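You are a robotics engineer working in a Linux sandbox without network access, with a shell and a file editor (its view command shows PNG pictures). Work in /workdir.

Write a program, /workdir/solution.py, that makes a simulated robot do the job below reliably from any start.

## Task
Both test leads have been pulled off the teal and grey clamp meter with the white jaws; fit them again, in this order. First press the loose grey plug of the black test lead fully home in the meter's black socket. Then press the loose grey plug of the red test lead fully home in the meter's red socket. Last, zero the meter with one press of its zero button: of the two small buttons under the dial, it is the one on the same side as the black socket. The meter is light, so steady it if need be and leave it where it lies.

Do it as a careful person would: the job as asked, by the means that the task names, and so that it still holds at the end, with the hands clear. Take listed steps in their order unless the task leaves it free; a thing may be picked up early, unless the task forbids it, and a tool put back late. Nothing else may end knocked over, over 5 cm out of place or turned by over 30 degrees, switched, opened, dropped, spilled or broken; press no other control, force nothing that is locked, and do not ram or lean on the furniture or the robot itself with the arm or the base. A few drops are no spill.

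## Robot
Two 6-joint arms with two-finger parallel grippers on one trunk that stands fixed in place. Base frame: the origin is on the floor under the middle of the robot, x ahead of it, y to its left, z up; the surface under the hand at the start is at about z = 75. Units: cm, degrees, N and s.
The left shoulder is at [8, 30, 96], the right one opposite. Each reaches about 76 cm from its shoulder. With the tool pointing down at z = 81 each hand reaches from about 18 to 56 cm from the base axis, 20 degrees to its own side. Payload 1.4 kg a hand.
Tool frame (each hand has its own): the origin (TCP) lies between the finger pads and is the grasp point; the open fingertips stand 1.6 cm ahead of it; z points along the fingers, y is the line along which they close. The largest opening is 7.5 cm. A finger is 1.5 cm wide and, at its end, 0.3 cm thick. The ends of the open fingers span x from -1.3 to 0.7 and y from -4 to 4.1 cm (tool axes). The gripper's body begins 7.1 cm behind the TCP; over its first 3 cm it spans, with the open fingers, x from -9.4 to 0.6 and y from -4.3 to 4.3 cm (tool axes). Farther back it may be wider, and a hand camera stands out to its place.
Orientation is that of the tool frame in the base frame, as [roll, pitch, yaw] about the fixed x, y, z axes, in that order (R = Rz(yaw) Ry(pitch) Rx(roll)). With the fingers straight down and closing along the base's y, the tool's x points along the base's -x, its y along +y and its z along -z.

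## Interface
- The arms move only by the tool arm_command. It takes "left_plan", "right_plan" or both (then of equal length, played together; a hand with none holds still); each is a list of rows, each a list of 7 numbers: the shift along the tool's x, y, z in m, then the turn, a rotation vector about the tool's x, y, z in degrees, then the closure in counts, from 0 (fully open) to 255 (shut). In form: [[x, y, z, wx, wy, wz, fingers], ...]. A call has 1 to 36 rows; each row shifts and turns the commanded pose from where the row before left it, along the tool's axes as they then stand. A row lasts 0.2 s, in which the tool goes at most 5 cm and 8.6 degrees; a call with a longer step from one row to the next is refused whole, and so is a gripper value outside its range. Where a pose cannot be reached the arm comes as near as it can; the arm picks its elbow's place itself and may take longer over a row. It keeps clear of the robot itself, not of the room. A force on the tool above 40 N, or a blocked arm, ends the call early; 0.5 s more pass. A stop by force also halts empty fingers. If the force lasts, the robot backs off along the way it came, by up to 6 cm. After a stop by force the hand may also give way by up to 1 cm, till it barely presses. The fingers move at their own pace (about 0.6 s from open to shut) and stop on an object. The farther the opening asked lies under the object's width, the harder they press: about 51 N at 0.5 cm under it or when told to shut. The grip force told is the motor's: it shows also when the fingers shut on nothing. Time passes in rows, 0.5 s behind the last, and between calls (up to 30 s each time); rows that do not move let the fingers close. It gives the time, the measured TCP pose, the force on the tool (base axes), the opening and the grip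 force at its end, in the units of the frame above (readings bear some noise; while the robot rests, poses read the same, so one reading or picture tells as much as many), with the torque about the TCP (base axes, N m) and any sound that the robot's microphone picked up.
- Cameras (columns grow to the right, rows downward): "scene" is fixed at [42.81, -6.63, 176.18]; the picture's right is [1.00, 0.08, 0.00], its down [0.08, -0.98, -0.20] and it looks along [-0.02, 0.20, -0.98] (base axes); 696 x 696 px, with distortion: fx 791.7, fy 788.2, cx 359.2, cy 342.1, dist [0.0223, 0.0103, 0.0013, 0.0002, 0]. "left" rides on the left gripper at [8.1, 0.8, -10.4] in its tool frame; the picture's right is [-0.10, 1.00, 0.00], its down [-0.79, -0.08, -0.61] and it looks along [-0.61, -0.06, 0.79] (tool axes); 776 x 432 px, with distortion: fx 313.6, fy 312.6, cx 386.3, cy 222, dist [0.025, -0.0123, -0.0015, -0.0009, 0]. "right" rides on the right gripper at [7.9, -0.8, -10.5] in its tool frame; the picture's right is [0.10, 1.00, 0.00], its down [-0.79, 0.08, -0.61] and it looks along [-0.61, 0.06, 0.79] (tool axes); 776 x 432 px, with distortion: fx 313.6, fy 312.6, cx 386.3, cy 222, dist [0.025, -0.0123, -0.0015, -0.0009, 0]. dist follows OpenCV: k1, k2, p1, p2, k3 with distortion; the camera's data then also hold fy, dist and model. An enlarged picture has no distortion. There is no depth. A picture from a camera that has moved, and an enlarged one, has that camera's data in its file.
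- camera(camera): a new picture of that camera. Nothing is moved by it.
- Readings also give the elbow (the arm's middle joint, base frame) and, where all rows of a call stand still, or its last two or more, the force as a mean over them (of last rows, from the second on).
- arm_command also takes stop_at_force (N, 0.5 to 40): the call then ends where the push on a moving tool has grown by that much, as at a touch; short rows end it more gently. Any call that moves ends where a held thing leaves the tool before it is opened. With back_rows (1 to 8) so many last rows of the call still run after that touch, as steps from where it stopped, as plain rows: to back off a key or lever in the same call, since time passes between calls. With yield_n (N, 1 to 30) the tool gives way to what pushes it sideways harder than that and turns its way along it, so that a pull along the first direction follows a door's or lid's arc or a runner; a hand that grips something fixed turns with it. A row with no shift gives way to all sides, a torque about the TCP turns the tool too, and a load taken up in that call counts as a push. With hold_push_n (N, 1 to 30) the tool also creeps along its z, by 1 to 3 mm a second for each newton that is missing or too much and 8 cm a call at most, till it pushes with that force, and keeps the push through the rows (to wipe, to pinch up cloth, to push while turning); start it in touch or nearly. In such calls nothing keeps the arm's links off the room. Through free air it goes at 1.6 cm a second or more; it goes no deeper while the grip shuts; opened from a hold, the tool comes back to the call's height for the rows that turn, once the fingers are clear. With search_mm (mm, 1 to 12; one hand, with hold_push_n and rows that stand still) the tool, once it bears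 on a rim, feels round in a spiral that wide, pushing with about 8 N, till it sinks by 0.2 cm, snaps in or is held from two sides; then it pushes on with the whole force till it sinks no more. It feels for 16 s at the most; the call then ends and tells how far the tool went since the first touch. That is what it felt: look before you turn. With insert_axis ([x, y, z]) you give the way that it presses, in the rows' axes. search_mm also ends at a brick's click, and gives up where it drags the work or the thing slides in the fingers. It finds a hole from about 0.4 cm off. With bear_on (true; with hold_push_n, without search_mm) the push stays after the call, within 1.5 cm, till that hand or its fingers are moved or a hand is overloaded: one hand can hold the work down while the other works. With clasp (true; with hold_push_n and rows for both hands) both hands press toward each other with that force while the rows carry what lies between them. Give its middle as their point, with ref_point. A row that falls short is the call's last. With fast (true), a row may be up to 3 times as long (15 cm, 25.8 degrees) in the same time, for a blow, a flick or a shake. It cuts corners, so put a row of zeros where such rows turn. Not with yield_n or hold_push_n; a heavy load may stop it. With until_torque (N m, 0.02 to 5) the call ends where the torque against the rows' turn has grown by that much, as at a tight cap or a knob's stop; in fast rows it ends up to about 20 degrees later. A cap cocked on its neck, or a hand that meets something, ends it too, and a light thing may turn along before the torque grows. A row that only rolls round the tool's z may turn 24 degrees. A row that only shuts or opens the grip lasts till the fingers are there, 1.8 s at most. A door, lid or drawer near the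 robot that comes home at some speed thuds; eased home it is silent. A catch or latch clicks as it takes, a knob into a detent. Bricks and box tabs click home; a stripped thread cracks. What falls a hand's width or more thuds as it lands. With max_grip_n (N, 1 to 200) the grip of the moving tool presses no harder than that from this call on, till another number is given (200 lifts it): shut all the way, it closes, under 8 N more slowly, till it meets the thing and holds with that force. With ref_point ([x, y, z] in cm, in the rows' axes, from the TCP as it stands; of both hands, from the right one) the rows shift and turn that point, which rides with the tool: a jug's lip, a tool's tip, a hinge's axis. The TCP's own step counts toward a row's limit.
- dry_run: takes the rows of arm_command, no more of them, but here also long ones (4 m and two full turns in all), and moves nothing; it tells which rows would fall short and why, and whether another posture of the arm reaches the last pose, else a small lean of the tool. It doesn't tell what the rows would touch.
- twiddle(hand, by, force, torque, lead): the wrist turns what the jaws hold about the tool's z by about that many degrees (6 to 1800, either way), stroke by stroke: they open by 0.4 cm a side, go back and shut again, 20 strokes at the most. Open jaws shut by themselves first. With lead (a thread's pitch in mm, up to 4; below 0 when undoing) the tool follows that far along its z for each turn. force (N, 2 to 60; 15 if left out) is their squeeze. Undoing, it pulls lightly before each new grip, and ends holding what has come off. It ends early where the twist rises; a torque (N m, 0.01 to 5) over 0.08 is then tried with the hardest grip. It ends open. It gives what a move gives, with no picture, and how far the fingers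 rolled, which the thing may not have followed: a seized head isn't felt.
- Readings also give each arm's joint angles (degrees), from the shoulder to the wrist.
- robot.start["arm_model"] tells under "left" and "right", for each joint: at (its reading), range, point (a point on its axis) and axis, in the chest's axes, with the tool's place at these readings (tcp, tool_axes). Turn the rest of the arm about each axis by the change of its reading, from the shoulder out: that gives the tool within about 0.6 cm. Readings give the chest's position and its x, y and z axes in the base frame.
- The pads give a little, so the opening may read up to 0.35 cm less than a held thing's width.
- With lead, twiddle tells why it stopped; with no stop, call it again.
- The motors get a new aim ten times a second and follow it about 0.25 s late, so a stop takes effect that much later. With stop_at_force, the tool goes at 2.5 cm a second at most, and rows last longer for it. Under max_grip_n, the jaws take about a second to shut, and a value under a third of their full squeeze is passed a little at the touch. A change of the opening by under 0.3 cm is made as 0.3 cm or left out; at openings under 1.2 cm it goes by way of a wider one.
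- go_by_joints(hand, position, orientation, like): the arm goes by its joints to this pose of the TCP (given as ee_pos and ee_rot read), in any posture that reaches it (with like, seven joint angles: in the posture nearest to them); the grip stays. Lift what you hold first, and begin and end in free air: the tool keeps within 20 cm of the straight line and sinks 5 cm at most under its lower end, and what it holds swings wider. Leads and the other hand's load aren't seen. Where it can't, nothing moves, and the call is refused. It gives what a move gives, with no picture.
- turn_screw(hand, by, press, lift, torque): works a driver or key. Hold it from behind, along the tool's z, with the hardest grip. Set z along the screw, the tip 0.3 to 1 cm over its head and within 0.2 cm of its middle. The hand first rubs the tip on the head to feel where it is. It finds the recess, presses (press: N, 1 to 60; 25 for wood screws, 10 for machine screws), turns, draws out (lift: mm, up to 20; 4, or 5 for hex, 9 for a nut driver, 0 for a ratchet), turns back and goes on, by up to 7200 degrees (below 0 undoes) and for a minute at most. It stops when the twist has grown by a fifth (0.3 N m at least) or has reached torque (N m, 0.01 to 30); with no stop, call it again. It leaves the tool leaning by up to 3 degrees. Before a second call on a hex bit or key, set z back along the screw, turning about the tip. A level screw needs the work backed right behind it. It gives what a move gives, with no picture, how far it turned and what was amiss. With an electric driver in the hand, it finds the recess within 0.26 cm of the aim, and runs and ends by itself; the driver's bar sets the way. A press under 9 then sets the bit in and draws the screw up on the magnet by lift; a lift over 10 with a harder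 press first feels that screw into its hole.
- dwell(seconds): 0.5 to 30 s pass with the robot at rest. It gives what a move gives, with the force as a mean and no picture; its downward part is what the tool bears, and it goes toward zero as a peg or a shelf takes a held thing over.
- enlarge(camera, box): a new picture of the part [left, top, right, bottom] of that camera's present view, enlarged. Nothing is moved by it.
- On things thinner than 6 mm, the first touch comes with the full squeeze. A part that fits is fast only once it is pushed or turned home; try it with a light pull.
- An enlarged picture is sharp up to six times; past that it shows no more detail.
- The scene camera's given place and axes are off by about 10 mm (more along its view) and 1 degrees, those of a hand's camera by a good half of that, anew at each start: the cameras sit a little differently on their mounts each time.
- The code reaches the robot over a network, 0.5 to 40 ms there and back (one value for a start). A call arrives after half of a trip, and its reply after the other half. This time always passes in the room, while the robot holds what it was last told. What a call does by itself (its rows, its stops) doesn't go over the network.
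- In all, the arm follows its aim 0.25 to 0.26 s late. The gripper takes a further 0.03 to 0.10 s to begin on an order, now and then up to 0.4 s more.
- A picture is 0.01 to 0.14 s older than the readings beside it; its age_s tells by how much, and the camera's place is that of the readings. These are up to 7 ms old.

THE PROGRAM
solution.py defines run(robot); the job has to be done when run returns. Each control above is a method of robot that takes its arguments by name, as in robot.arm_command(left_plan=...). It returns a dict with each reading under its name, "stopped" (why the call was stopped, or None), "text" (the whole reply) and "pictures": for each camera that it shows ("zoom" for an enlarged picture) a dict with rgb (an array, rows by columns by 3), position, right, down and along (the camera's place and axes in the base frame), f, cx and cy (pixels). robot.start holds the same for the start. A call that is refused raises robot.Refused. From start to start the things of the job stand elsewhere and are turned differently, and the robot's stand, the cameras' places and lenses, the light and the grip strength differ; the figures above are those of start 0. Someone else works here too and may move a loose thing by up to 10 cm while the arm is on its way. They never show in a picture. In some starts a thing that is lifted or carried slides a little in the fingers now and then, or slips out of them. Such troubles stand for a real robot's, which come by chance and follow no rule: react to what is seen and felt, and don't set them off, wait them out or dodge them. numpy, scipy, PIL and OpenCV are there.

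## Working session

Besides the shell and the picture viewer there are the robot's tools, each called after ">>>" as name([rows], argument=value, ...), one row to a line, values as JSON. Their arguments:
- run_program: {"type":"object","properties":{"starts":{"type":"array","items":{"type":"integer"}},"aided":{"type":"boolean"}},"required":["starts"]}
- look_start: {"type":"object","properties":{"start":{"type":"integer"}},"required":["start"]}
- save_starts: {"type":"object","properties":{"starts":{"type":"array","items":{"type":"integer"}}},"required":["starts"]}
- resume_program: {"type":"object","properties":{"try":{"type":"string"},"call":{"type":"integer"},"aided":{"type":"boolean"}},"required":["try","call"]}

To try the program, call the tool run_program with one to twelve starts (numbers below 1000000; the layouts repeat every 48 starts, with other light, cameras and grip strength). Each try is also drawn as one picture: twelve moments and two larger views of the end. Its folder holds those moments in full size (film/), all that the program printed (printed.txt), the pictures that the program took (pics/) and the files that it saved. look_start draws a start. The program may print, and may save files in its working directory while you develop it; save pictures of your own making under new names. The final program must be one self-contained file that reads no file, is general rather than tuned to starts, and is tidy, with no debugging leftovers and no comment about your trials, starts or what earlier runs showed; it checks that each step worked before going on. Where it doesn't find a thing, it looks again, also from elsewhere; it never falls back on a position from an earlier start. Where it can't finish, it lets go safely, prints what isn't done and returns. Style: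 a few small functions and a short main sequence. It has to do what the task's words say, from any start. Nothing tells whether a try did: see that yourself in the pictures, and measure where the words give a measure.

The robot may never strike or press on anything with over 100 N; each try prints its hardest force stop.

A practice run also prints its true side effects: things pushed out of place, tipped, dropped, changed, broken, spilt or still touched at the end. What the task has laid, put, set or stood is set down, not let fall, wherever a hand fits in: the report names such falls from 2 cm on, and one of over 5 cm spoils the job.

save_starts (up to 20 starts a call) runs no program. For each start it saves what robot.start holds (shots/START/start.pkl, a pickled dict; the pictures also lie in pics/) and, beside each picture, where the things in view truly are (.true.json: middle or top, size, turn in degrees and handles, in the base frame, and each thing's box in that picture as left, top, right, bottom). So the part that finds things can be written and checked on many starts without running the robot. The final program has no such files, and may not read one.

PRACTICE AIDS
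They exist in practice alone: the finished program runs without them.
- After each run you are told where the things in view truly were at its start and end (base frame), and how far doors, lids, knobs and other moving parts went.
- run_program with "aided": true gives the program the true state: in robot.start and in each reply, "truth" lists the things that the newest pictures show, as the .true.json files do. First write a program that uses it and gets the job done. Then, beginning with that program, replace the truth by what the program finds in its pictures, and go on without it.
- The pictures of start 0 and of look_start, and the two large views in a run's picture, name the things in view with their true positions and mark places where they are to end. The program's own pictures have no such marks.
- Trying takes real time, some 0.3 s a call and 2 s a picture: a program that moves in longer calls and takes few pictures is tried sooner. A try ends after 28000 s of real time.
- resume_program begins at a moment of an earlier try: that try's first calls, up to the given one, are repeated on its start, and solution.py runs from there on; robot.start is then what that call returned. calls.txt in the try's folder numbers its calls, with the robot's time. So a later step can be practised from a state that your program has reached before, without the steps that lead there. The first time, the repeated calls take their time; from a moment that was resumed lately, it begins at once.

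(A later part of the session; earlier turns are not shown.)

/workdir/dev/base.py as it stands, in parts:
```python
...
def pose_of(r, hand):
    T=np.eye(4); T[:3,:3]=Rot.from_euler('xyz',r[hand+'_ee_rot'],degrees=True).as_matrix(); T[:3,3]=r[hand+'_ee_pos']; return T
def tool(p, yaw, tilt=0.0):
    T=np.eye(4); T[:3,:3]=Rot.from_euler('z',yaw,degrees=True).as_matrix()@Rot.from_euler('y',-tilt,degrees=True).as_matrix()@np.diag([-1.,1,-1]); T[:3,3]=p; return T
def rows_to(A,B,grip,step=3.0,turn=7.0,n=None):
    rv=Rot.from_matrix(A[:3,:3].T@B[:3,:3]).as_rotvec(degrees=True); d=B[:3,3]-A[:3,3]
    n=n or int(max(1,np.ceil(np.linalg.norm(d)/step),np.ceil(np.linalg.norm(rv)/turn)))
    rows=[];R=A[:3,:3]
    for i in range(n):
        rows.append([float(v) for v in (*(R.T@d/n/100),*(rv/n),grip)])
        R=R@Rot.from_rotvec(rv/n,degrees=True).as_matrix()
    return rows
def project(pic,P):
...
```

View /workdir/viz/a.png

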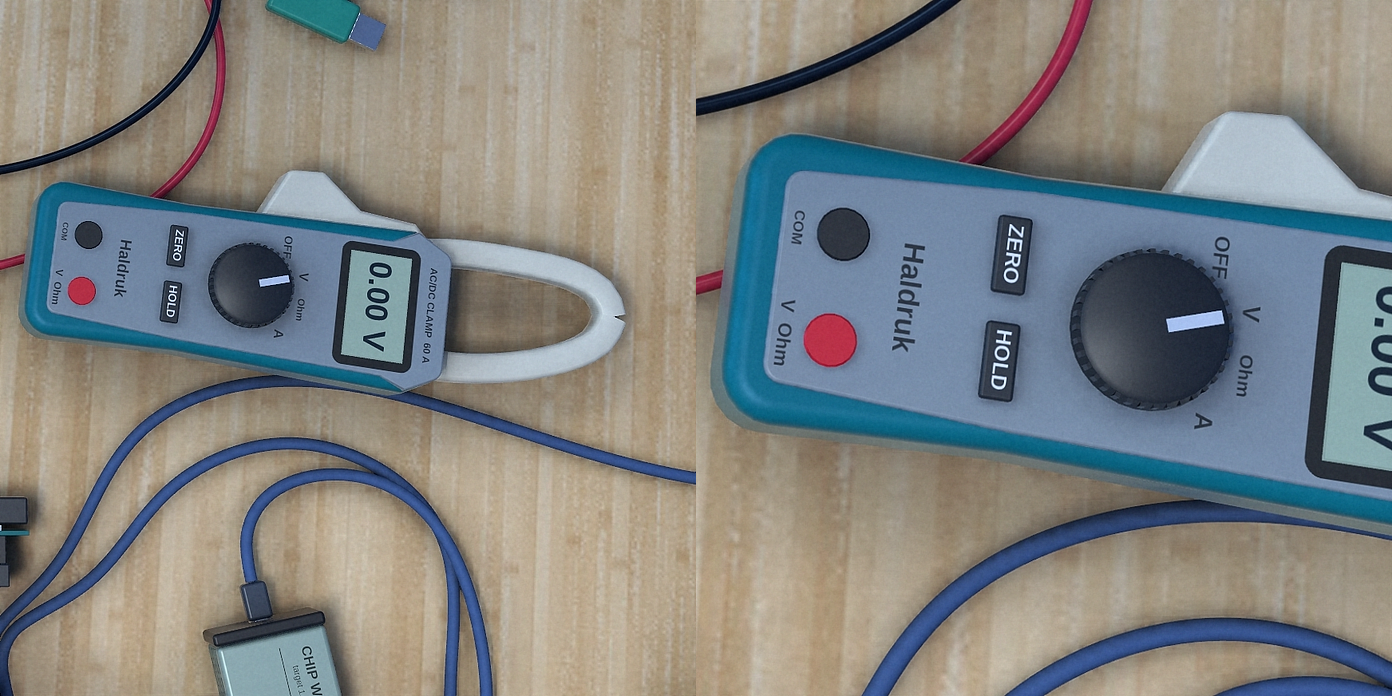

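View /workdir/viz/b.png

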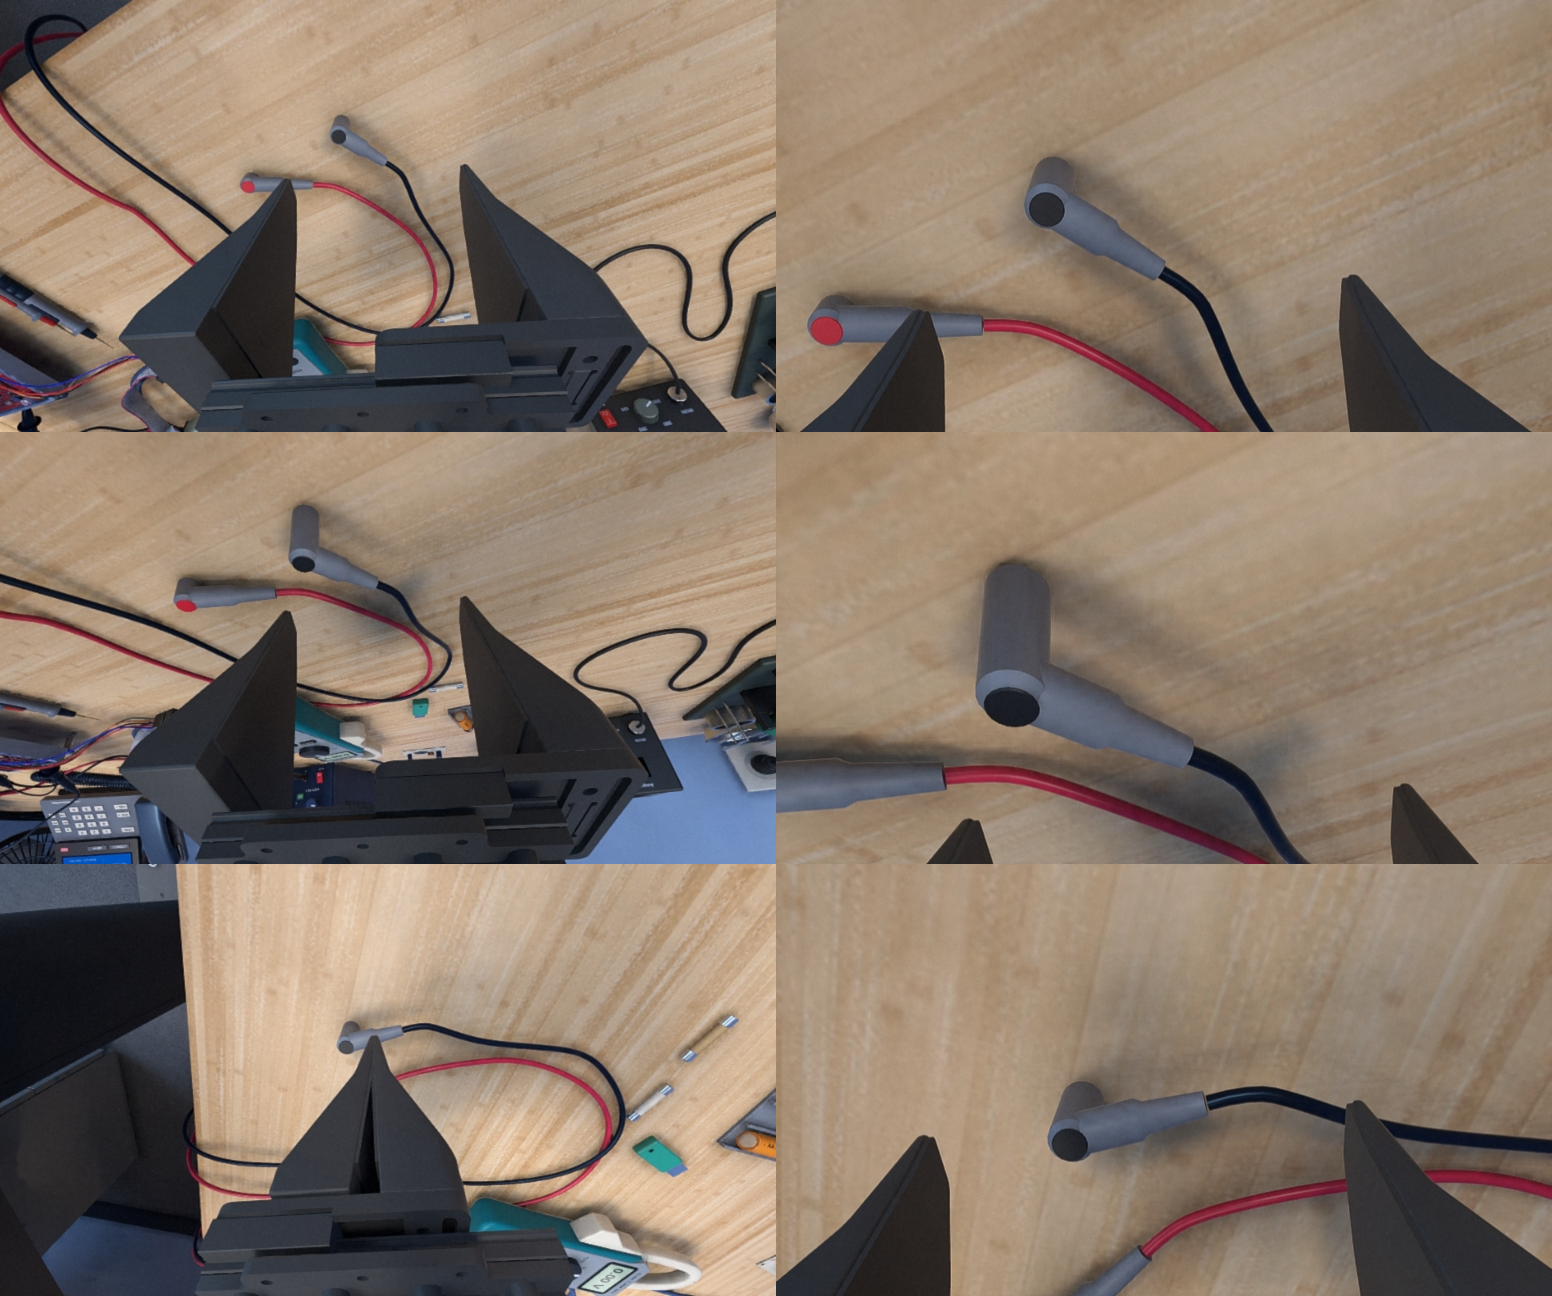

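View /workdir/runs/004_start0/film.png

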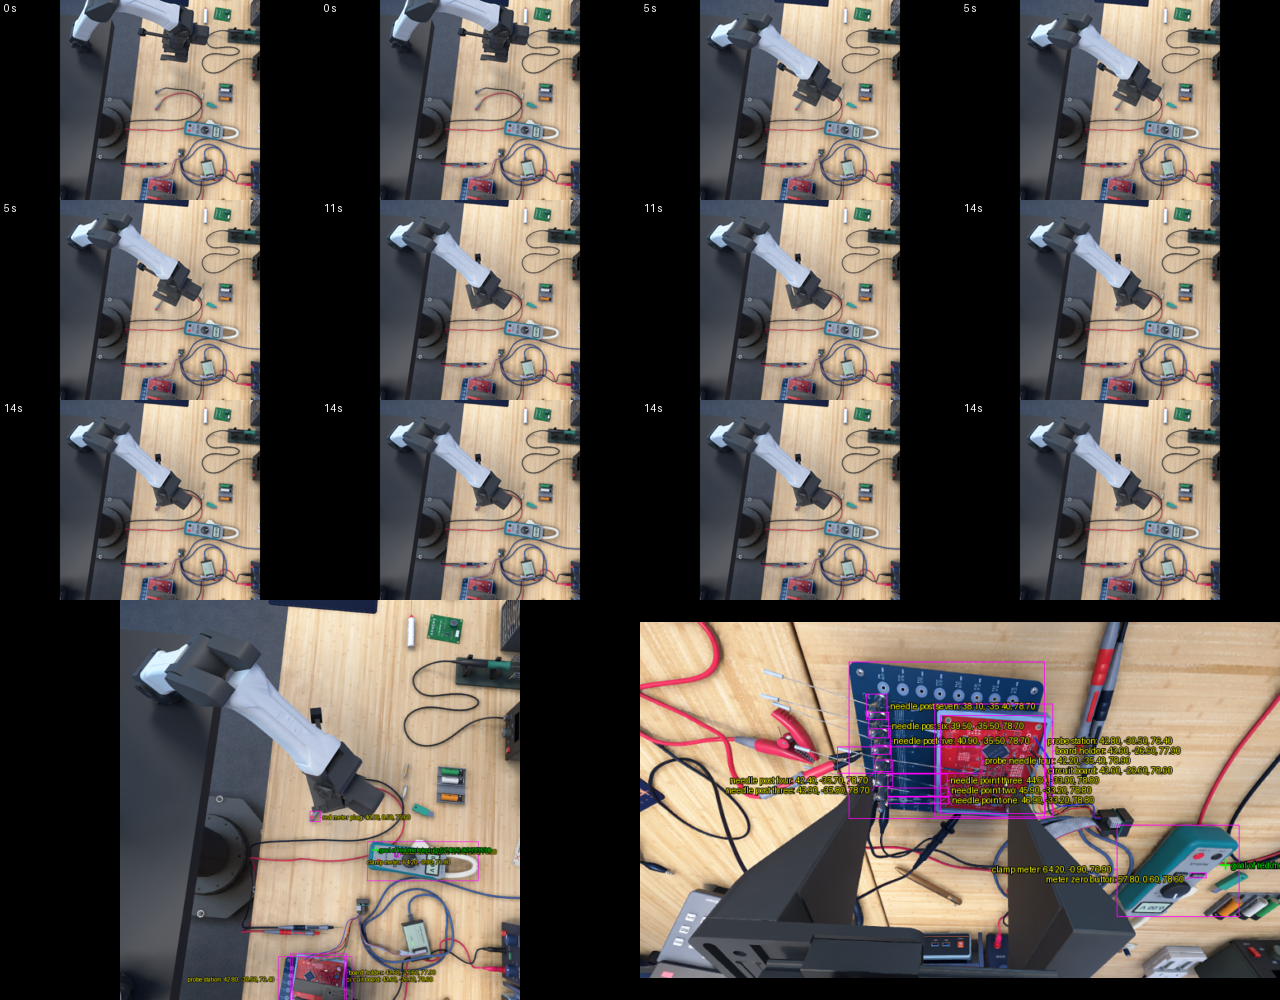

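```bash
cd /workdir; cat >> dev/base.py <<'E'
def ik(hand,T):
    """joint angles (6) or None"""
    R=T[:3,:3]; W=T[:3,3]-R@[4.4,0,16.72]-[6,30 if hand=='left' else -30,96]
    a=np.arctan2(W[1],W[0]); rad=np.array([np.cos(a),np.sin(a),0]); lat=np.array([-rad[1],rad[0],0])
    z=R[:,2]; side=np.arcsin(np.clip(z@lat,-1,1)); pitch=np.arctan2(z@rad,z[2])%(2*np.pi)
    d=np.sin(pitch)*rad+[0,0,np.cos(pitch)]
    Q=W-7.39*d; r=Q@rad-2; h=Q[2]; L=np.hypot(r,h); L1,L2=26.39,25.22
    if L>L1+L2: return None
    bend=np.arccos(np.clip((L*L-L1*L1-L2*L2)/(2*L1*L2),-1,1))
    j2=np.arctan2(r,h)-np.arctan2(L2*np.sin(bend),L1+L2*np.cos(bend))
    j3=bend+np.radians(13.78); j4=pitch-j2-j3
    x0=np.cross(lat,d); j6=np.arctan2(np.cross(x0,R[:,0])@z,x0@R[:,0])
    return np.degrees([a,j2,j3,j4,side,j6])
def ok(hand,T,m=3):
    q=ik(hand,T)
    return q is not None and abs(q[0])<140 and -88+m<q[1]<118-m and 13.78+15<q[2]<175-m and abs(q[3])<88-m and abs(q[4])<88-m and abs(q[5])<118-m
CAM={'left':np.array([8.1,0.8,-10.4]),'right':np.array([7.9,-0.8,-10.5])}
def look(hand,P,yaw,tilt,dist,up=15):
    """tool pose that has P `up` degrees off the optical axis, away from the fingers"""
    T=tool([0,0,0],yaw,tilt); a=np.radians(37.7-up)
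    T[:3,3]=np.asarray(P)-T[:3,:3]@(CAM[hand]+dist*np.array([-np.sin(a),0,np.cos(a)])); return T
E
cat > dev/t1.py <<'E'
exec(open('dev/base.py').read())
print(ik('left',tool([39.89,30.07,88.53],0)), ik('left',tool([41.6,15.1,81.4],-20,30)),ik('left',tool([39.6,15.1,82.4],-70,0)))
for z in (77,80,84):
  print('z',z)
  for tilt in (-30,-15,0,10,20,30,40,50):
    out=[]
    for yaw in (0,15,30,45,60,75,90,110,130):
        rr=[r for r in np.arange(10,75,0.5) if ok('left',tool([6+r,30,z],yaw,tilt))]
        out.append(f'{min(rr):.0f}-{max(rr):.1f}' if rr else '-')
    print(tilt,out)
import json
for s in range(48):
    t={x['name']:x for x in json.load(open(f'shots/{s}/pics/000_scene.true.json'))['things']}
    m=t['clamp meter']; a=np.radians(m['yaw']+90); d=np.array([np.cos(a),np.sin(a)]); n=np.array([-d[1],d[0]])
    Z=np.array(t['meter zero button']['centre'][:2]); S=Z-3.5*d-1.1*n
    f=lambda p:(round(float(np.hypot(p[0]-6,p[1]-30))),round(float(np.hypot(p[0]-6,p[1]+30))))
    print(s,'sock',f(S),'zero',f(Z),'B',f(t['black meter plug']['centre']),'R',f(t['red meter plug']['centre']),end=' | ' if s%2==0 else '\n')
E
python3 dev/t1.py
```

```text
[ 0.1  27.09 92.46 60.45  0.    0.1 ] [-23.07  20.18 123.83   6.03   1.54  -2.66] [-28.47  35.3   94.4   50.29   0.    41.53]
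z 77
-30 ['10-34.5', '10-35.0', '10-36.5', '10-39.0', '10-42.5', '10-46.5', '10-50.5', '10-56.5', '10-36.5']
-15 ['10-42.0', '10-42.5', '10-43.5', '10-45.0', '10-47.0', '10-49.0', '10-52.0', '10-55.5', '15-28.5']
0 ['10-48.5', '10-48.5', '10-49.0', '10-49.5', '10-50.5', '10-51.5', '10-52.5', '12-54.0', '13-15.0']
10 ['10-52.5', '10-52.5', '10-52.5', '10-52.5', '10-52.5', '10-52.5', '10-52.5', '10-52.5', '-']
20 ['14-57.0', '14-56.5', '14-56.0', '13-55.5', '12-54.5', '11-53.5', '10-52.5', '23-51.0', '-']
30 ['20-61.0', '19-60.5', '18-60.0', '16-58.5', '13-56.5', '10-54.5', '12-52.0', '-', '-']
40 ['24-65.0', '24-64.5', '22-63.5', '18-61.5', '12-58.5', '12-55.0', '21-51.5', '-', '-']
50 ['28-68.5', '27-68.0', '24-66.5', '19-64.0', '14-60.0', '18-55.5', '34-50.0', '-', '-']
z 80
-30 ['10-33.0', '10-33.5', '10-35.0', '10-37.5', '10-41.5', '10-46.0', '10-50.5', '10-56.5', '10-36.5']
-15 ['10-41.0', '10-41.5', '10-42.5', '10-44.0', '10-46.5', '10-49.0', '10-51.5', '10-55.0', '12-28.5']
0 ['10-48.0', '10-48.0', '10-48.5', '10-49.0', '10-50.0', '10-51.0', '10-52.0', '10-53.5', '10-15.0']
10 ['10-52.0', '10-52.0', '10-52.0', '10-52.0', '10-52.0', '10-52.0', '10-52.0', '10-52.0', '-']
20 ['12-56.5', '12-56.0', '11-56.0', '10-55.0', '10-54.0', '10-53.0', '10-52.0', '23-50.5', '-']
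30 ['18-60.5', '17-60.5', '16-59.5', '12-58.0', '10-56.0', '10-54.0', '12-51.5', '-', '-']
40 ['22-65.0', '22-64.5', '20-63.0', '15-61.0', '10-58.0', '12-54.5', '21-51.0', '-', '-']
50 ['28-68.5', '26-68.0', '24-66.5', '11-63.5', '14-60.0', '18-55.0', '34-49.5', '-', '-']
z 84
-30 ['10-30.5', '10-31.0', '10-32.5', '10-35.5', '10-39.5', '10-44.5', '10-50.0', '10-56.0', '10-36.5']
-15 ['10-39.5', '10-39.5', '10-41.0', '10-42.5', '10-45.0', '10-48.0', '10-51.0', '10-54.5', '10-28.5']
0 ['10-47.0', '10-47.0', '10-47.5', '10-48.5', '10-49.0', '10-50.0', '10-51.5', '10-53.0', '10-15.0']
10 ['10-51.0', '10-51.0', '10-51.0', '10-51.5', '10-51.5', '10-51.5', '10-51.5', '10-51.5', '-']
20 ['10-55.5', '10-55.5', '10-55.0', '10-54.5', '10-53.5', '10-52.5', '10-51.0', '23-49.0', '-']
30 ['10-60.0', '10-59.5', '10-59.0', '10-57.5', '10-55.5', '10-53.0', '12-51.0', '-', '-']
40 ['18-64.0', '10-64.0', '10-62.5', '10-60.5', '10-57.5', '12-54.0', '21-50.0', '-', '-']
50 ['25-68.0', '24-67.5', '10-66.0', '11-63.5', '14-59.5', '18-54.5', '34-48.0', '-', '-']
0 sock (57, 57) zero (60, 60) B (37, 56) R (40, 51) | 1 sock (52, 59) zero (49, 60) B (31, 54) R (51, 43)
2 sock (50, 51) zero (54, 54) B (47, 43) R (47, 31) | 3 sock (56, 53) zero (59, 56) B (30, 57) R (45, 39)
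4 sock (50, 52) zero (53, 56) B (34, 50) R (41, 37) | 5 sock (64, 61) zero (66, 65) B (47, 65) R (42, 38)
6 sock (49, 53) zero (52, 56) B (25, 57) R (36, 39) | 7 sock (53, 55) zero (56, 54) B (44, 44) R (45, 32)
8 sock (55, 48) zero (58, 51) B (52, 39) R (49, 31) | 9 sock (67, 60) zero (69, 64) B (54, 51) R (50, 38)
10 sock (65, 66) zero (62, 63) B (39, 63) R (41, 47) | 11 sock (64, 56) zero (66, 60) B (43, 66) R (47, 45)
12 sock (53, 52) zero (51, 54) B (29, 51) R (52, 40) | 13 sock (51, 60) zero (49, 61) B (35, 53) R (42, 45)
14 sock (51, 44) zero (50, 40) B (44, 53) R (52, 24) | 15 sock (66, 60) zero (69, 64) B (40, 60) R (50, 53)
16 sock (52, 61) zero (50, 58) B (26, 50) R (54, 32) | 17 sock (57, 50) zero (60, 53) B (45, 33) R (54, 39)
18 sock (51, 67) zero (48, 64) B (34, 42) R (54, 36) | 19 sock (53, 54) zero (55, 57) B (34, 42) R (54, 40)
20 sock (67, 60) zero (70, 63) B (45, 49) R (54, 47) | 21 sock (52, 61) zero (50, 63) B (45, 53) R (58, 43)
22 sock (41, 49) zero (39, 52) B (24, 57) R (51, 45) | 23 sock (49, 56) zero (46, 53) B (46, 45) R (53, 44)
24 sock (45, 62) zero (43, 63) B (33, 39) R (54, 35) | 25 sock (52, 47) zero (54, 50) B (48, 50) R (56, 37)
26 sock (46, 62) zero (43, 64) B (30, 48) R (49, 53) | 27 sock (47, 66) zero (43, 64) B (41, 49) R (37, 41)
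28 sock (47, 47) zero (45, 44) B (45, 28) R (55, 31) | 29 sock (68, 61) zero (70, 65) B (52, 47) R (47, 43)
30 sock (55, 68) zero (52, 65) B (42, 50) R (45, 45) | 31 sock (43, 59) zero (41, 61) B (33, 38) R (43, 31)
32 sock (57, 44) zero (58, 48) B (37, 57) R (46, 34) | 33 sock (52, 54) zero (49, 55) B (30, 61) R (55, 45)
34 sock (64, 63) zero (66, 67) B (49, 57) R (56, 48) | 35 sock (53, 48) zero (55, 52) B (32, 54) R (57, 41)
36 sock (57, 52) zero (54, 53) B (52, 45) R (46, 34) | 37 sock (52, 46) zero (54, 50) B (31, 44) R (52, 37)
38 sock (55, 50) zero (54, 46) B (36, 50) R (49, 27) | 39 sock (53, 56) zero (50, 55) B (36, 43) R (48, 32)
40 sock (59, 54) zero (59, 58) B (32, 50) R (53, 42) | 41 sock (62, 57) zero (60, 54) B (50, 56) R (52, 34)
42 sock (59, 54) zero (56, 55) B (36, 48) R (47, 33) | 43 sock (60, 46) zero (61, 50) B (36, 55) R (54, 36)
44 sock (63, 55) zero (60, 56) B (42, 51) R (55, 45) | 45 sock (63, 55) zero (60, 55) B (48, 36) R (65, 44)
46 sock (56, 62) zero (53, 63) B (48, 48) R (46, 38) | 47 sock (64, 57) zero (66, 61) B (48, 41) R (40, 38)
```

```bash
cd /workdir; cat >> dev/base.py <<'E'
LOG=[]
class Arm:
    def __init__(s,robot,hand):
        s.robot,s.hand=robot,hand; s.r=robot.start; s.C=pose_of(s.r,hand); s.grip=0
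    def go(s,G,grip=None,n=None,**k):
        if grip is not None: s.grip=grip
        rows=rows_to(s.C,G,s.grip,n=n)
        for i in range(0,len(rows),36):
            s.r=s.robot.arm_command(**{s.hand+'_plan':rows[i:i+36]},**k)
        s.C=G.copy()
        if s.r['stopped']: print('STOPPED',s.r['stopped'])
        return s.r
    def err(s):
        M=pose_of(s.r,s.hand)
        return M[:3,3]-s.C[:3,3],Rot.from_matrix(M[:3,:3]@s.C[:3,:3].T).as_rotvec(degrees=True)
    def cam(s):
        M=pose_of(s.r,s.hand); s0=s.robot.start; p=s0['pictures'][s.hand]; D=M@np.linalg.inv(pose_of(s0,s.hand))
        q={k:v for k,v in p.items() if k!='rgb'}
        q['position']=D[:3,:3]@p['position']+D[:3,3]
        for k in ('right','down','along'): q[k]=D[:3,:3]@p[k]
        return q
    def zoom(s,P,z,tag):
        u,v=project(s.cam(),P); w,h=388/z,216/z
        u=np.clip(u,w,776-w); v=np.clip(v,h,432-h)
        r=s.robot.enlarge(camera=s.hand,box=[int(u-w),int(v-h),int(u+w),int(v+h)])
        LOG.append(dict(tag=tag,hand=s.hand,pic=r['pictures']['zoom'],r={k:v for k,v in s.r.items() if k!='pictures'},truth=r.get('truth'),C=s.C.copy()))
        return r['pictures']['zoom']
def dump():
    pickle.dump(LOG,open('log.pkl','wb'))
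E
cat > dev/e2.py <<'E'
def run(robot):
    s=robot.start
    tr={t['name']:t for t in s['truth']}
    L,R=Arm(robot,'left'),Arm(robot,'right')
    b=np.array(tr['black meter plug']['centre']); rd=np.array(tr['red meter plug']['centre']); Z=np.array(tr['meter zero button']['centre'])
    for g in (0,100,170,215,255):
        L.go(L.C,grip=g,n=4); L.zoom(L.C[:3,3],2.5 if g<150 else 5,f'finger{g}'); print(g,L.r['left_finger_gap'])
    L.grip=0
    for P,name in ((b,'black'),(rd,'red')):
        for yaw,tilt in ((-100,0),(-100,30),(-30,-10),(-20,30),(45,5),(45,30)):
            G=look('left',P,yaw,tilt,15,up=17)
            if G[2,3]<80.5: G[2,3]=80.5
            if not ok('left',G): print('no',name,yaw,tilt); continue
            up=L.C.copy(); up[2,3]=max(up[2,3],84); L.go(up)
            L.go(G); L.zoom(P,3,name); print(name,yaw,tilt,L.err())
    up=L.C.copy(); up[2,3]=88; L.go(up)
    # small steps
    G=tool([42,15,86],-20,10); L.go(G); print('small',L.err())
    for d in ([0,0,0],[0,0,0],[.1,0,0],[.1,0,0],[.1,0,0],[-.1,0,0],[-.1,0,0],[-.1,0,0],[-.1,0,0],[-.1,0,0],[0,.2,0],[0,.2,0],[0,-.2,0],[0,-.2,0]):
        G=G.copy(); G[:3,3]+=d; L.go(G,n=2); print(d,L.r['left_ee_pos'],L.err(),L.r['left_force'])
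    for yaw,tilt in ((-30,10),(-30,30),(-80,15),(10,20)):
        G=look('left',Z,yaw,tilt,19,up=17)
        if not ok('left',G): print('no meter',yaw,tilt); continue
        L.go(G); L.zoom(Z,1.7,'meter')
    # fingers from the side
    P=np.array([36,8,90.])
    L.go(tool(P,-35,0),grip=215)
    G=look('right',P+[0,0,2],75,45,25,up=17); print(ok('right',G),G)
    up=R.C.copy(); up[2,3]=94; R.go(up); R.go(G)
    for yaw in (-15,30,75,-60,-105):
        L.go(tool(P,yaw,0)); R.zoom(P+[0,0,2],2,f'side{yaw}')
    dump()
E
cat dev/base.py dev/e2.py > solution.py
```

```text
(no output)
```

>>> run_program(starts=[0], aided=true)

```text
start 0: the program ran to its end; ended at 82 s after 77 calls; force stops 0; side effects: none; picture: runs/005_start0/film.png
truly, at the start (base frame, cm): black meter plug middle [39.6, 15.1, 76.4], turned 6.0 degrees; clamp meter middle [64.2, -0.9, 76.9], turned -93.0 degrees; red meter plug middle [40.0, 8.5, 75.6], turned 89.0 degrees; meter zero button middle [57.8, 0.6, 78.6], slid to -0.0 (shut 0.0, open 0.1); needle post six middle [39.5, -35.5, 78.7], turned to 0.0 degrees (shut 0.0, open 25.0); needle post seven middle [38.1, -35.4, 78.7], turned to 0.0 degrees (shut 0.0, open 25.0); probe needle four middle [42.2, -35.4, 78.9], slid to 0.0 (shut 0.0, open 1.2); needle point three middle [44.6, -33.0, 78.8], turned to 0.2 degrees (shut 0.0, open -6.0); needle post five middle [40.9, -35.5, 78.7], turned to 0.0 degrees (shut 0.0, open 25.0); circuit board middle [43.6, -26.6, 78.6], turned 177.0 degrees; needle post four middle [42.4, -35.7, 78.7], turned to 0.0 degrees (shut 0.0, open 25.0); probe station middle [42.8, -30.5, 76.4], turned 176.0 degrees; board holder middle [43.6, -26.6, 77.9], turned 177.0 degrees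; needle point two middle [45.9, -33.2, 78.8], turned to 0.2 degrees (shut 0.0, open -6.0); needle post three middle [43.9, -35.8, 78.7], turned to 0.0 degrees (shut 0.0, open 25.0); needle point one middle [46.9, -33.2, 78.8], turned to 0.2 degrees (shut 0.0, open -6.0)
truly, at the end (base frame, cm): black meter plug middle [39.6, 15.1, 76.4], turned 6.0 degrees; clamp meter middle [64.2, -0.9, 76.9], turned -93.0 degrees; red meter plug middle [40.0, 8.5, 75.6], turned 89.0 degrees; meter zero button middle [57.8, 0.6, 78.6], slid to -0.0 (shut 0.0, open 0.1); black meter lead middle [37.9, -0.2, 72.3]; red meter lead middle [38.0, -2.5, 70.9]; meter hold button middle [57.7, -1.6, 78.6], slid to -0.0 (shut 0.0, open 0.1); cartridge fuse middle [59.5, 15.0, 75.3], turned -11.0 degrees; meter dial middle [60.8, -0.7, 78.9], turned to 35.0 degrees (shut 0.0, open 105.0); debug adapter middle [51.6, -11.3, 76.4], turned -180.0 degrees; cartridge fuse middle [59.5, 20.0, 75.3], turned -11.0 degrees; black test probe middle [41.0, -16.7, 75.6], turned -85.0 degrees; usb stick middle [63.9, 10.9, 75.4], turned -110.0 degrees; red test probe middle [38.1, -18.0, 75.6], turned -87.0 degrees; ribbon cable middle [51.4, -13.7, 76.4], turned to -0.1 degrees (shut 0.0, open 80.0); blue hook-up wire middle [46.3, -18.4, 78.1]
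truly, parts that move: meter zero button slides from 0 (shut) to 1 (open) mm: -0 at the start, -0 to -0 on the way, -0 at the end; needle post six turns from 0 (shut) to 25 (open) degrees: 0 at the start, 0 to 0 on the way, 0 at the end; needle post seven turns from 0 (shut) to 25 (open) degrees: 0 at the start, 0 to 0 on the way, 0 at the end; probe needle four slides from 0 (shut) to 12 (open) mm: 0 at the start, 0 to 0 on the way, 0 at the end; needle point three turns from 0 (shut) to -6 (open) degrees: 0.2 at the start, 0.2 to 0.2 on the way, 0.2 at the end; needle post five turns from 0 (shut) to 25 (open) degrees: 0 at the start, 0 to 0 on the way, 0 at the end; needle post four turns from 0 (shut) to 25 (open) degrees: 0 at the start, 0 to 0 on the way, 0 at the end; needle point two turns from 0 (shut) to -6 (open) degrees: 0.2 at the start, 0.2 to 0.2 on the way, 0.2 at the end
4, -0.02,  0.22]), array([-0.93, -0.62, -0.22]))
black -20 30 (array([-0.22, -0.2 , -0.25]), array([ 0.15,  0.9 , -0.6 ]))
black 45 5 (array([0.03, 0.02, 0.24]), array([ 0.14, -0.57, -0.83]))
black 45 30 (array([-0.24,  0.04, -0.35]), array([ 0.06,  1.05, -0.25]))
red -100 0 (array([0.13, 0.16, 0.27]), array([-0.1 , -0.59,  0.7 ]))
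red -100 30 (array([-0.21,  0.09, -0.4 ]), array([0.92, 0.64, 0.06]))
red -30 -10 (array([ 2.15, -1.41, -0.15]), array([-4.2 , -5.66, -0.11]))
red -20 30 (array([-0.19,  0.3 , -1.54]), array([0.64, 1.26, 0.1 ]))
red 45 5 (array([-0.14, -0.02, -0.57]), array([-0.29, -0.99, -0.78]))
red 45 30 (array([-0.29,  0.09, -1.16]), array([-0.12,  0.73,  0.05]))
small (array([-0.19, -0.04, -0.63]), array([-0.12, -0.91,  0.14]))
[0, 0, 0] [41.82, 14.97, 85.37] (array([-0.18, -0.03, -0.63]), array([-0.12, -0.91,  0.14])) [-2.6, 1.6, -0.1]
[0, 0, 0] [41.82, 14.97, 85.37] (array([-0.18, -0.03, -0.63]), array([-0.12, -0.91,  0.14])) [-3.1, 0.9, -0.7]
[0.1, 0, 0] [41.87, 14.99, 85.37] (array([-0.23, -0.01, -0.63]), array([-0.12, -0.91,  0.14])) [-4.4, 1.3, -0.4]
[0.1, 0, 0] [42.03, 15.01, 85.41] (array([-0.17,  0.01, -0.59]), array([-0.12, -0.91,  0.24])) [-5.1, 0.4, 0.3]
[0.1, 0, 0] [42.11, 14.99, 85.41] (array([-0.19, -0.01, -0.59]), array([-0.12, -0.91,  0.24])) [-3.6, 1.0, -0.1]
[-0.1, 0, 0] [42.12, 14.99, 85.43] (array([-0.08, -0.01, -0.57]), array([-0.12, -0.91,  0.24])) [-1.8, 0.2, 0.6]
[-0.1, 0, 0] [42.12, 14.98, 85.43] (array([ 0.02, -0.02, -0.57]), array([-0.12, -0.91,  0.24])) [0.9, -1.0, 0.1]
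[-0.1, 0, 0] [42.02, 14.98, 85.35] (array([ 0.02, -0.02, -0.65]), array([-0.05, -0.73,  0.14])) [0.8, -0.9, 1.3]
[-0.1, 0, 0] [41.79, 15.07, 85.17] (array([-0.11,  0.07, -0.83]), array([ 0.08, -0.35,  0.14])) [2.6, -1.0, 0.0]
[-0.1, 0, 0] [41.63, 15.08, 85.06] (array([-0.17,  0.08, -0.94]), array([ 0.28, -0.1 ,  0.15])) [2.3, -1.3, 0.4]
[0, 0.2, 0] [41.65, 15.16, 85.07] (array([-0.15, -0.04, -0.93]), array([ 0.28, -0.1 ,  0.25])) [2.5, -1.6, 0.1]
[0, 0.2, 0] [41.52, 15.36, 84.89] (array([-0.28, -0.04, -1.11]), array([0.38, 0.18, 0.25])) [1.9, -1.2, -1.8]
[0, -0.2, 0] [41.51, 15.34, 84.88] (array([-0.29,  0.14, -1.12]), array([0.38, 0.18, 0.15])) [2.1, -1.1, -0.8]
[0, -0.2, 0] [41.45, 15.26, 84.87] (array([-0.35,  0.26, -1.13]), array([0.38, 0.18, 0.05])) [-0.6, 0.4, -0.7]
no meter -30 10
no meter -80 15
no meter 10 20
True [[ -0.18  -0.97   0.18  32.7 ]
 [ -0.68   0.26   0.68  -1.23]
 [ -0.71   0.    -0.71 100.45]
 [  0.     0.     0.     1.  ]]
```

```bash
cd /workdir; head -12 runs/005_start0/printed.txt; ls runs/005_start0; cat > dev/sheet.py <<'E'
import pickle,sys,cv2,numpy as np
def sheet(ims,cols,w,name,labels=None):
    t=[]
    for i,im in enumerate(ims):
        h=int(w*0.56) if ims[0].shape[0]!=ims[0].shape[1] else w
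        s=min(w/im.shape[1],h/im.shape[0]); x=cv2.resize(im,None,fx=s,fy=s,interpolation=cv2.INTER_AREA)
        c=np.zeros((h,w,3),np.uint8); c[:x.shape[0],:x.shape[1]]=x[:h,:w]
        if labels: cv2.putText(c,str(labels[i]),(4,16),0,0.55,(0,0,255),2)
        t.append(c)
    while len(t)%cols: t.append(np.zeros_like(t[0]))
    cv2.imwrite(f'/workdir/viz/{name}.png',np.vstack([np.hstack(t[i:i+cols]) for i in range(0,len(t),cols)]))
E
python3 - <<'E'
exec(open('dev/sheet.py').read())
L=pickle.load(open('runs/005_start0/log.pkl','rb'))
print([l['tag'] for l in L])
f=[l for l in L if l['tag'].startswith('finger') or l['tag'].startswith('side')]
sheet([l['pic']['rgb'][...,::-1] for l in f],3,600,'a',[l['tag'] for l in f])
f=[l for l in L if l['tag'] in ('black','red','meter')]
sheet([l['pic']['rgb'][...,::-1] for l in f],3,560,'b',[l['tag'] for l in f])
E
```

```text
0 7.5
100 4.61
170 2.5
215 1.2
255 0.0
black -100 0 (array([ 0.05, -0.04,  0.39]), array([-0.53, -0.11,  0.5 ]))
black -100 30 (array([ 0.06, -0.04,  0.07]), array([0.62, 0.07, 0.1 ]))
black -30 -10 (array([ 0.14, -0.02,  0.22]), array([-0.93, -0.62, -0.22]))
black -20 30 (array([-0.22, -0.2 , -0.25]), array([ 0.15,  0.9 , -0.6 ]))
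black 45 5 (array([0.03, 0.02, 0.24]), array([ 0.14, -0.57, -0.83]))
black 45 30 (array([-0.24,  0.04, -0.35]), array([ 0.06,  1.05, -0.25]))
red -100 0 (array([0.13, 0.16, 0.27]), array([-0.1 , -0.59,  0.7 ]))
calls.txt
film
film.png
log.pkl
pics
printed.txt
solution.py
['finger0', 'finger100', 'finger170', 'finger215', 'finger255', 'black', 'black', 'black', 'black', 'black', 'black', 'red', 'red', 'red', 'red', 'red', 'red', 'meter', 'side-15', 'side30', 'side75', 'side-60', 'side-105']
```

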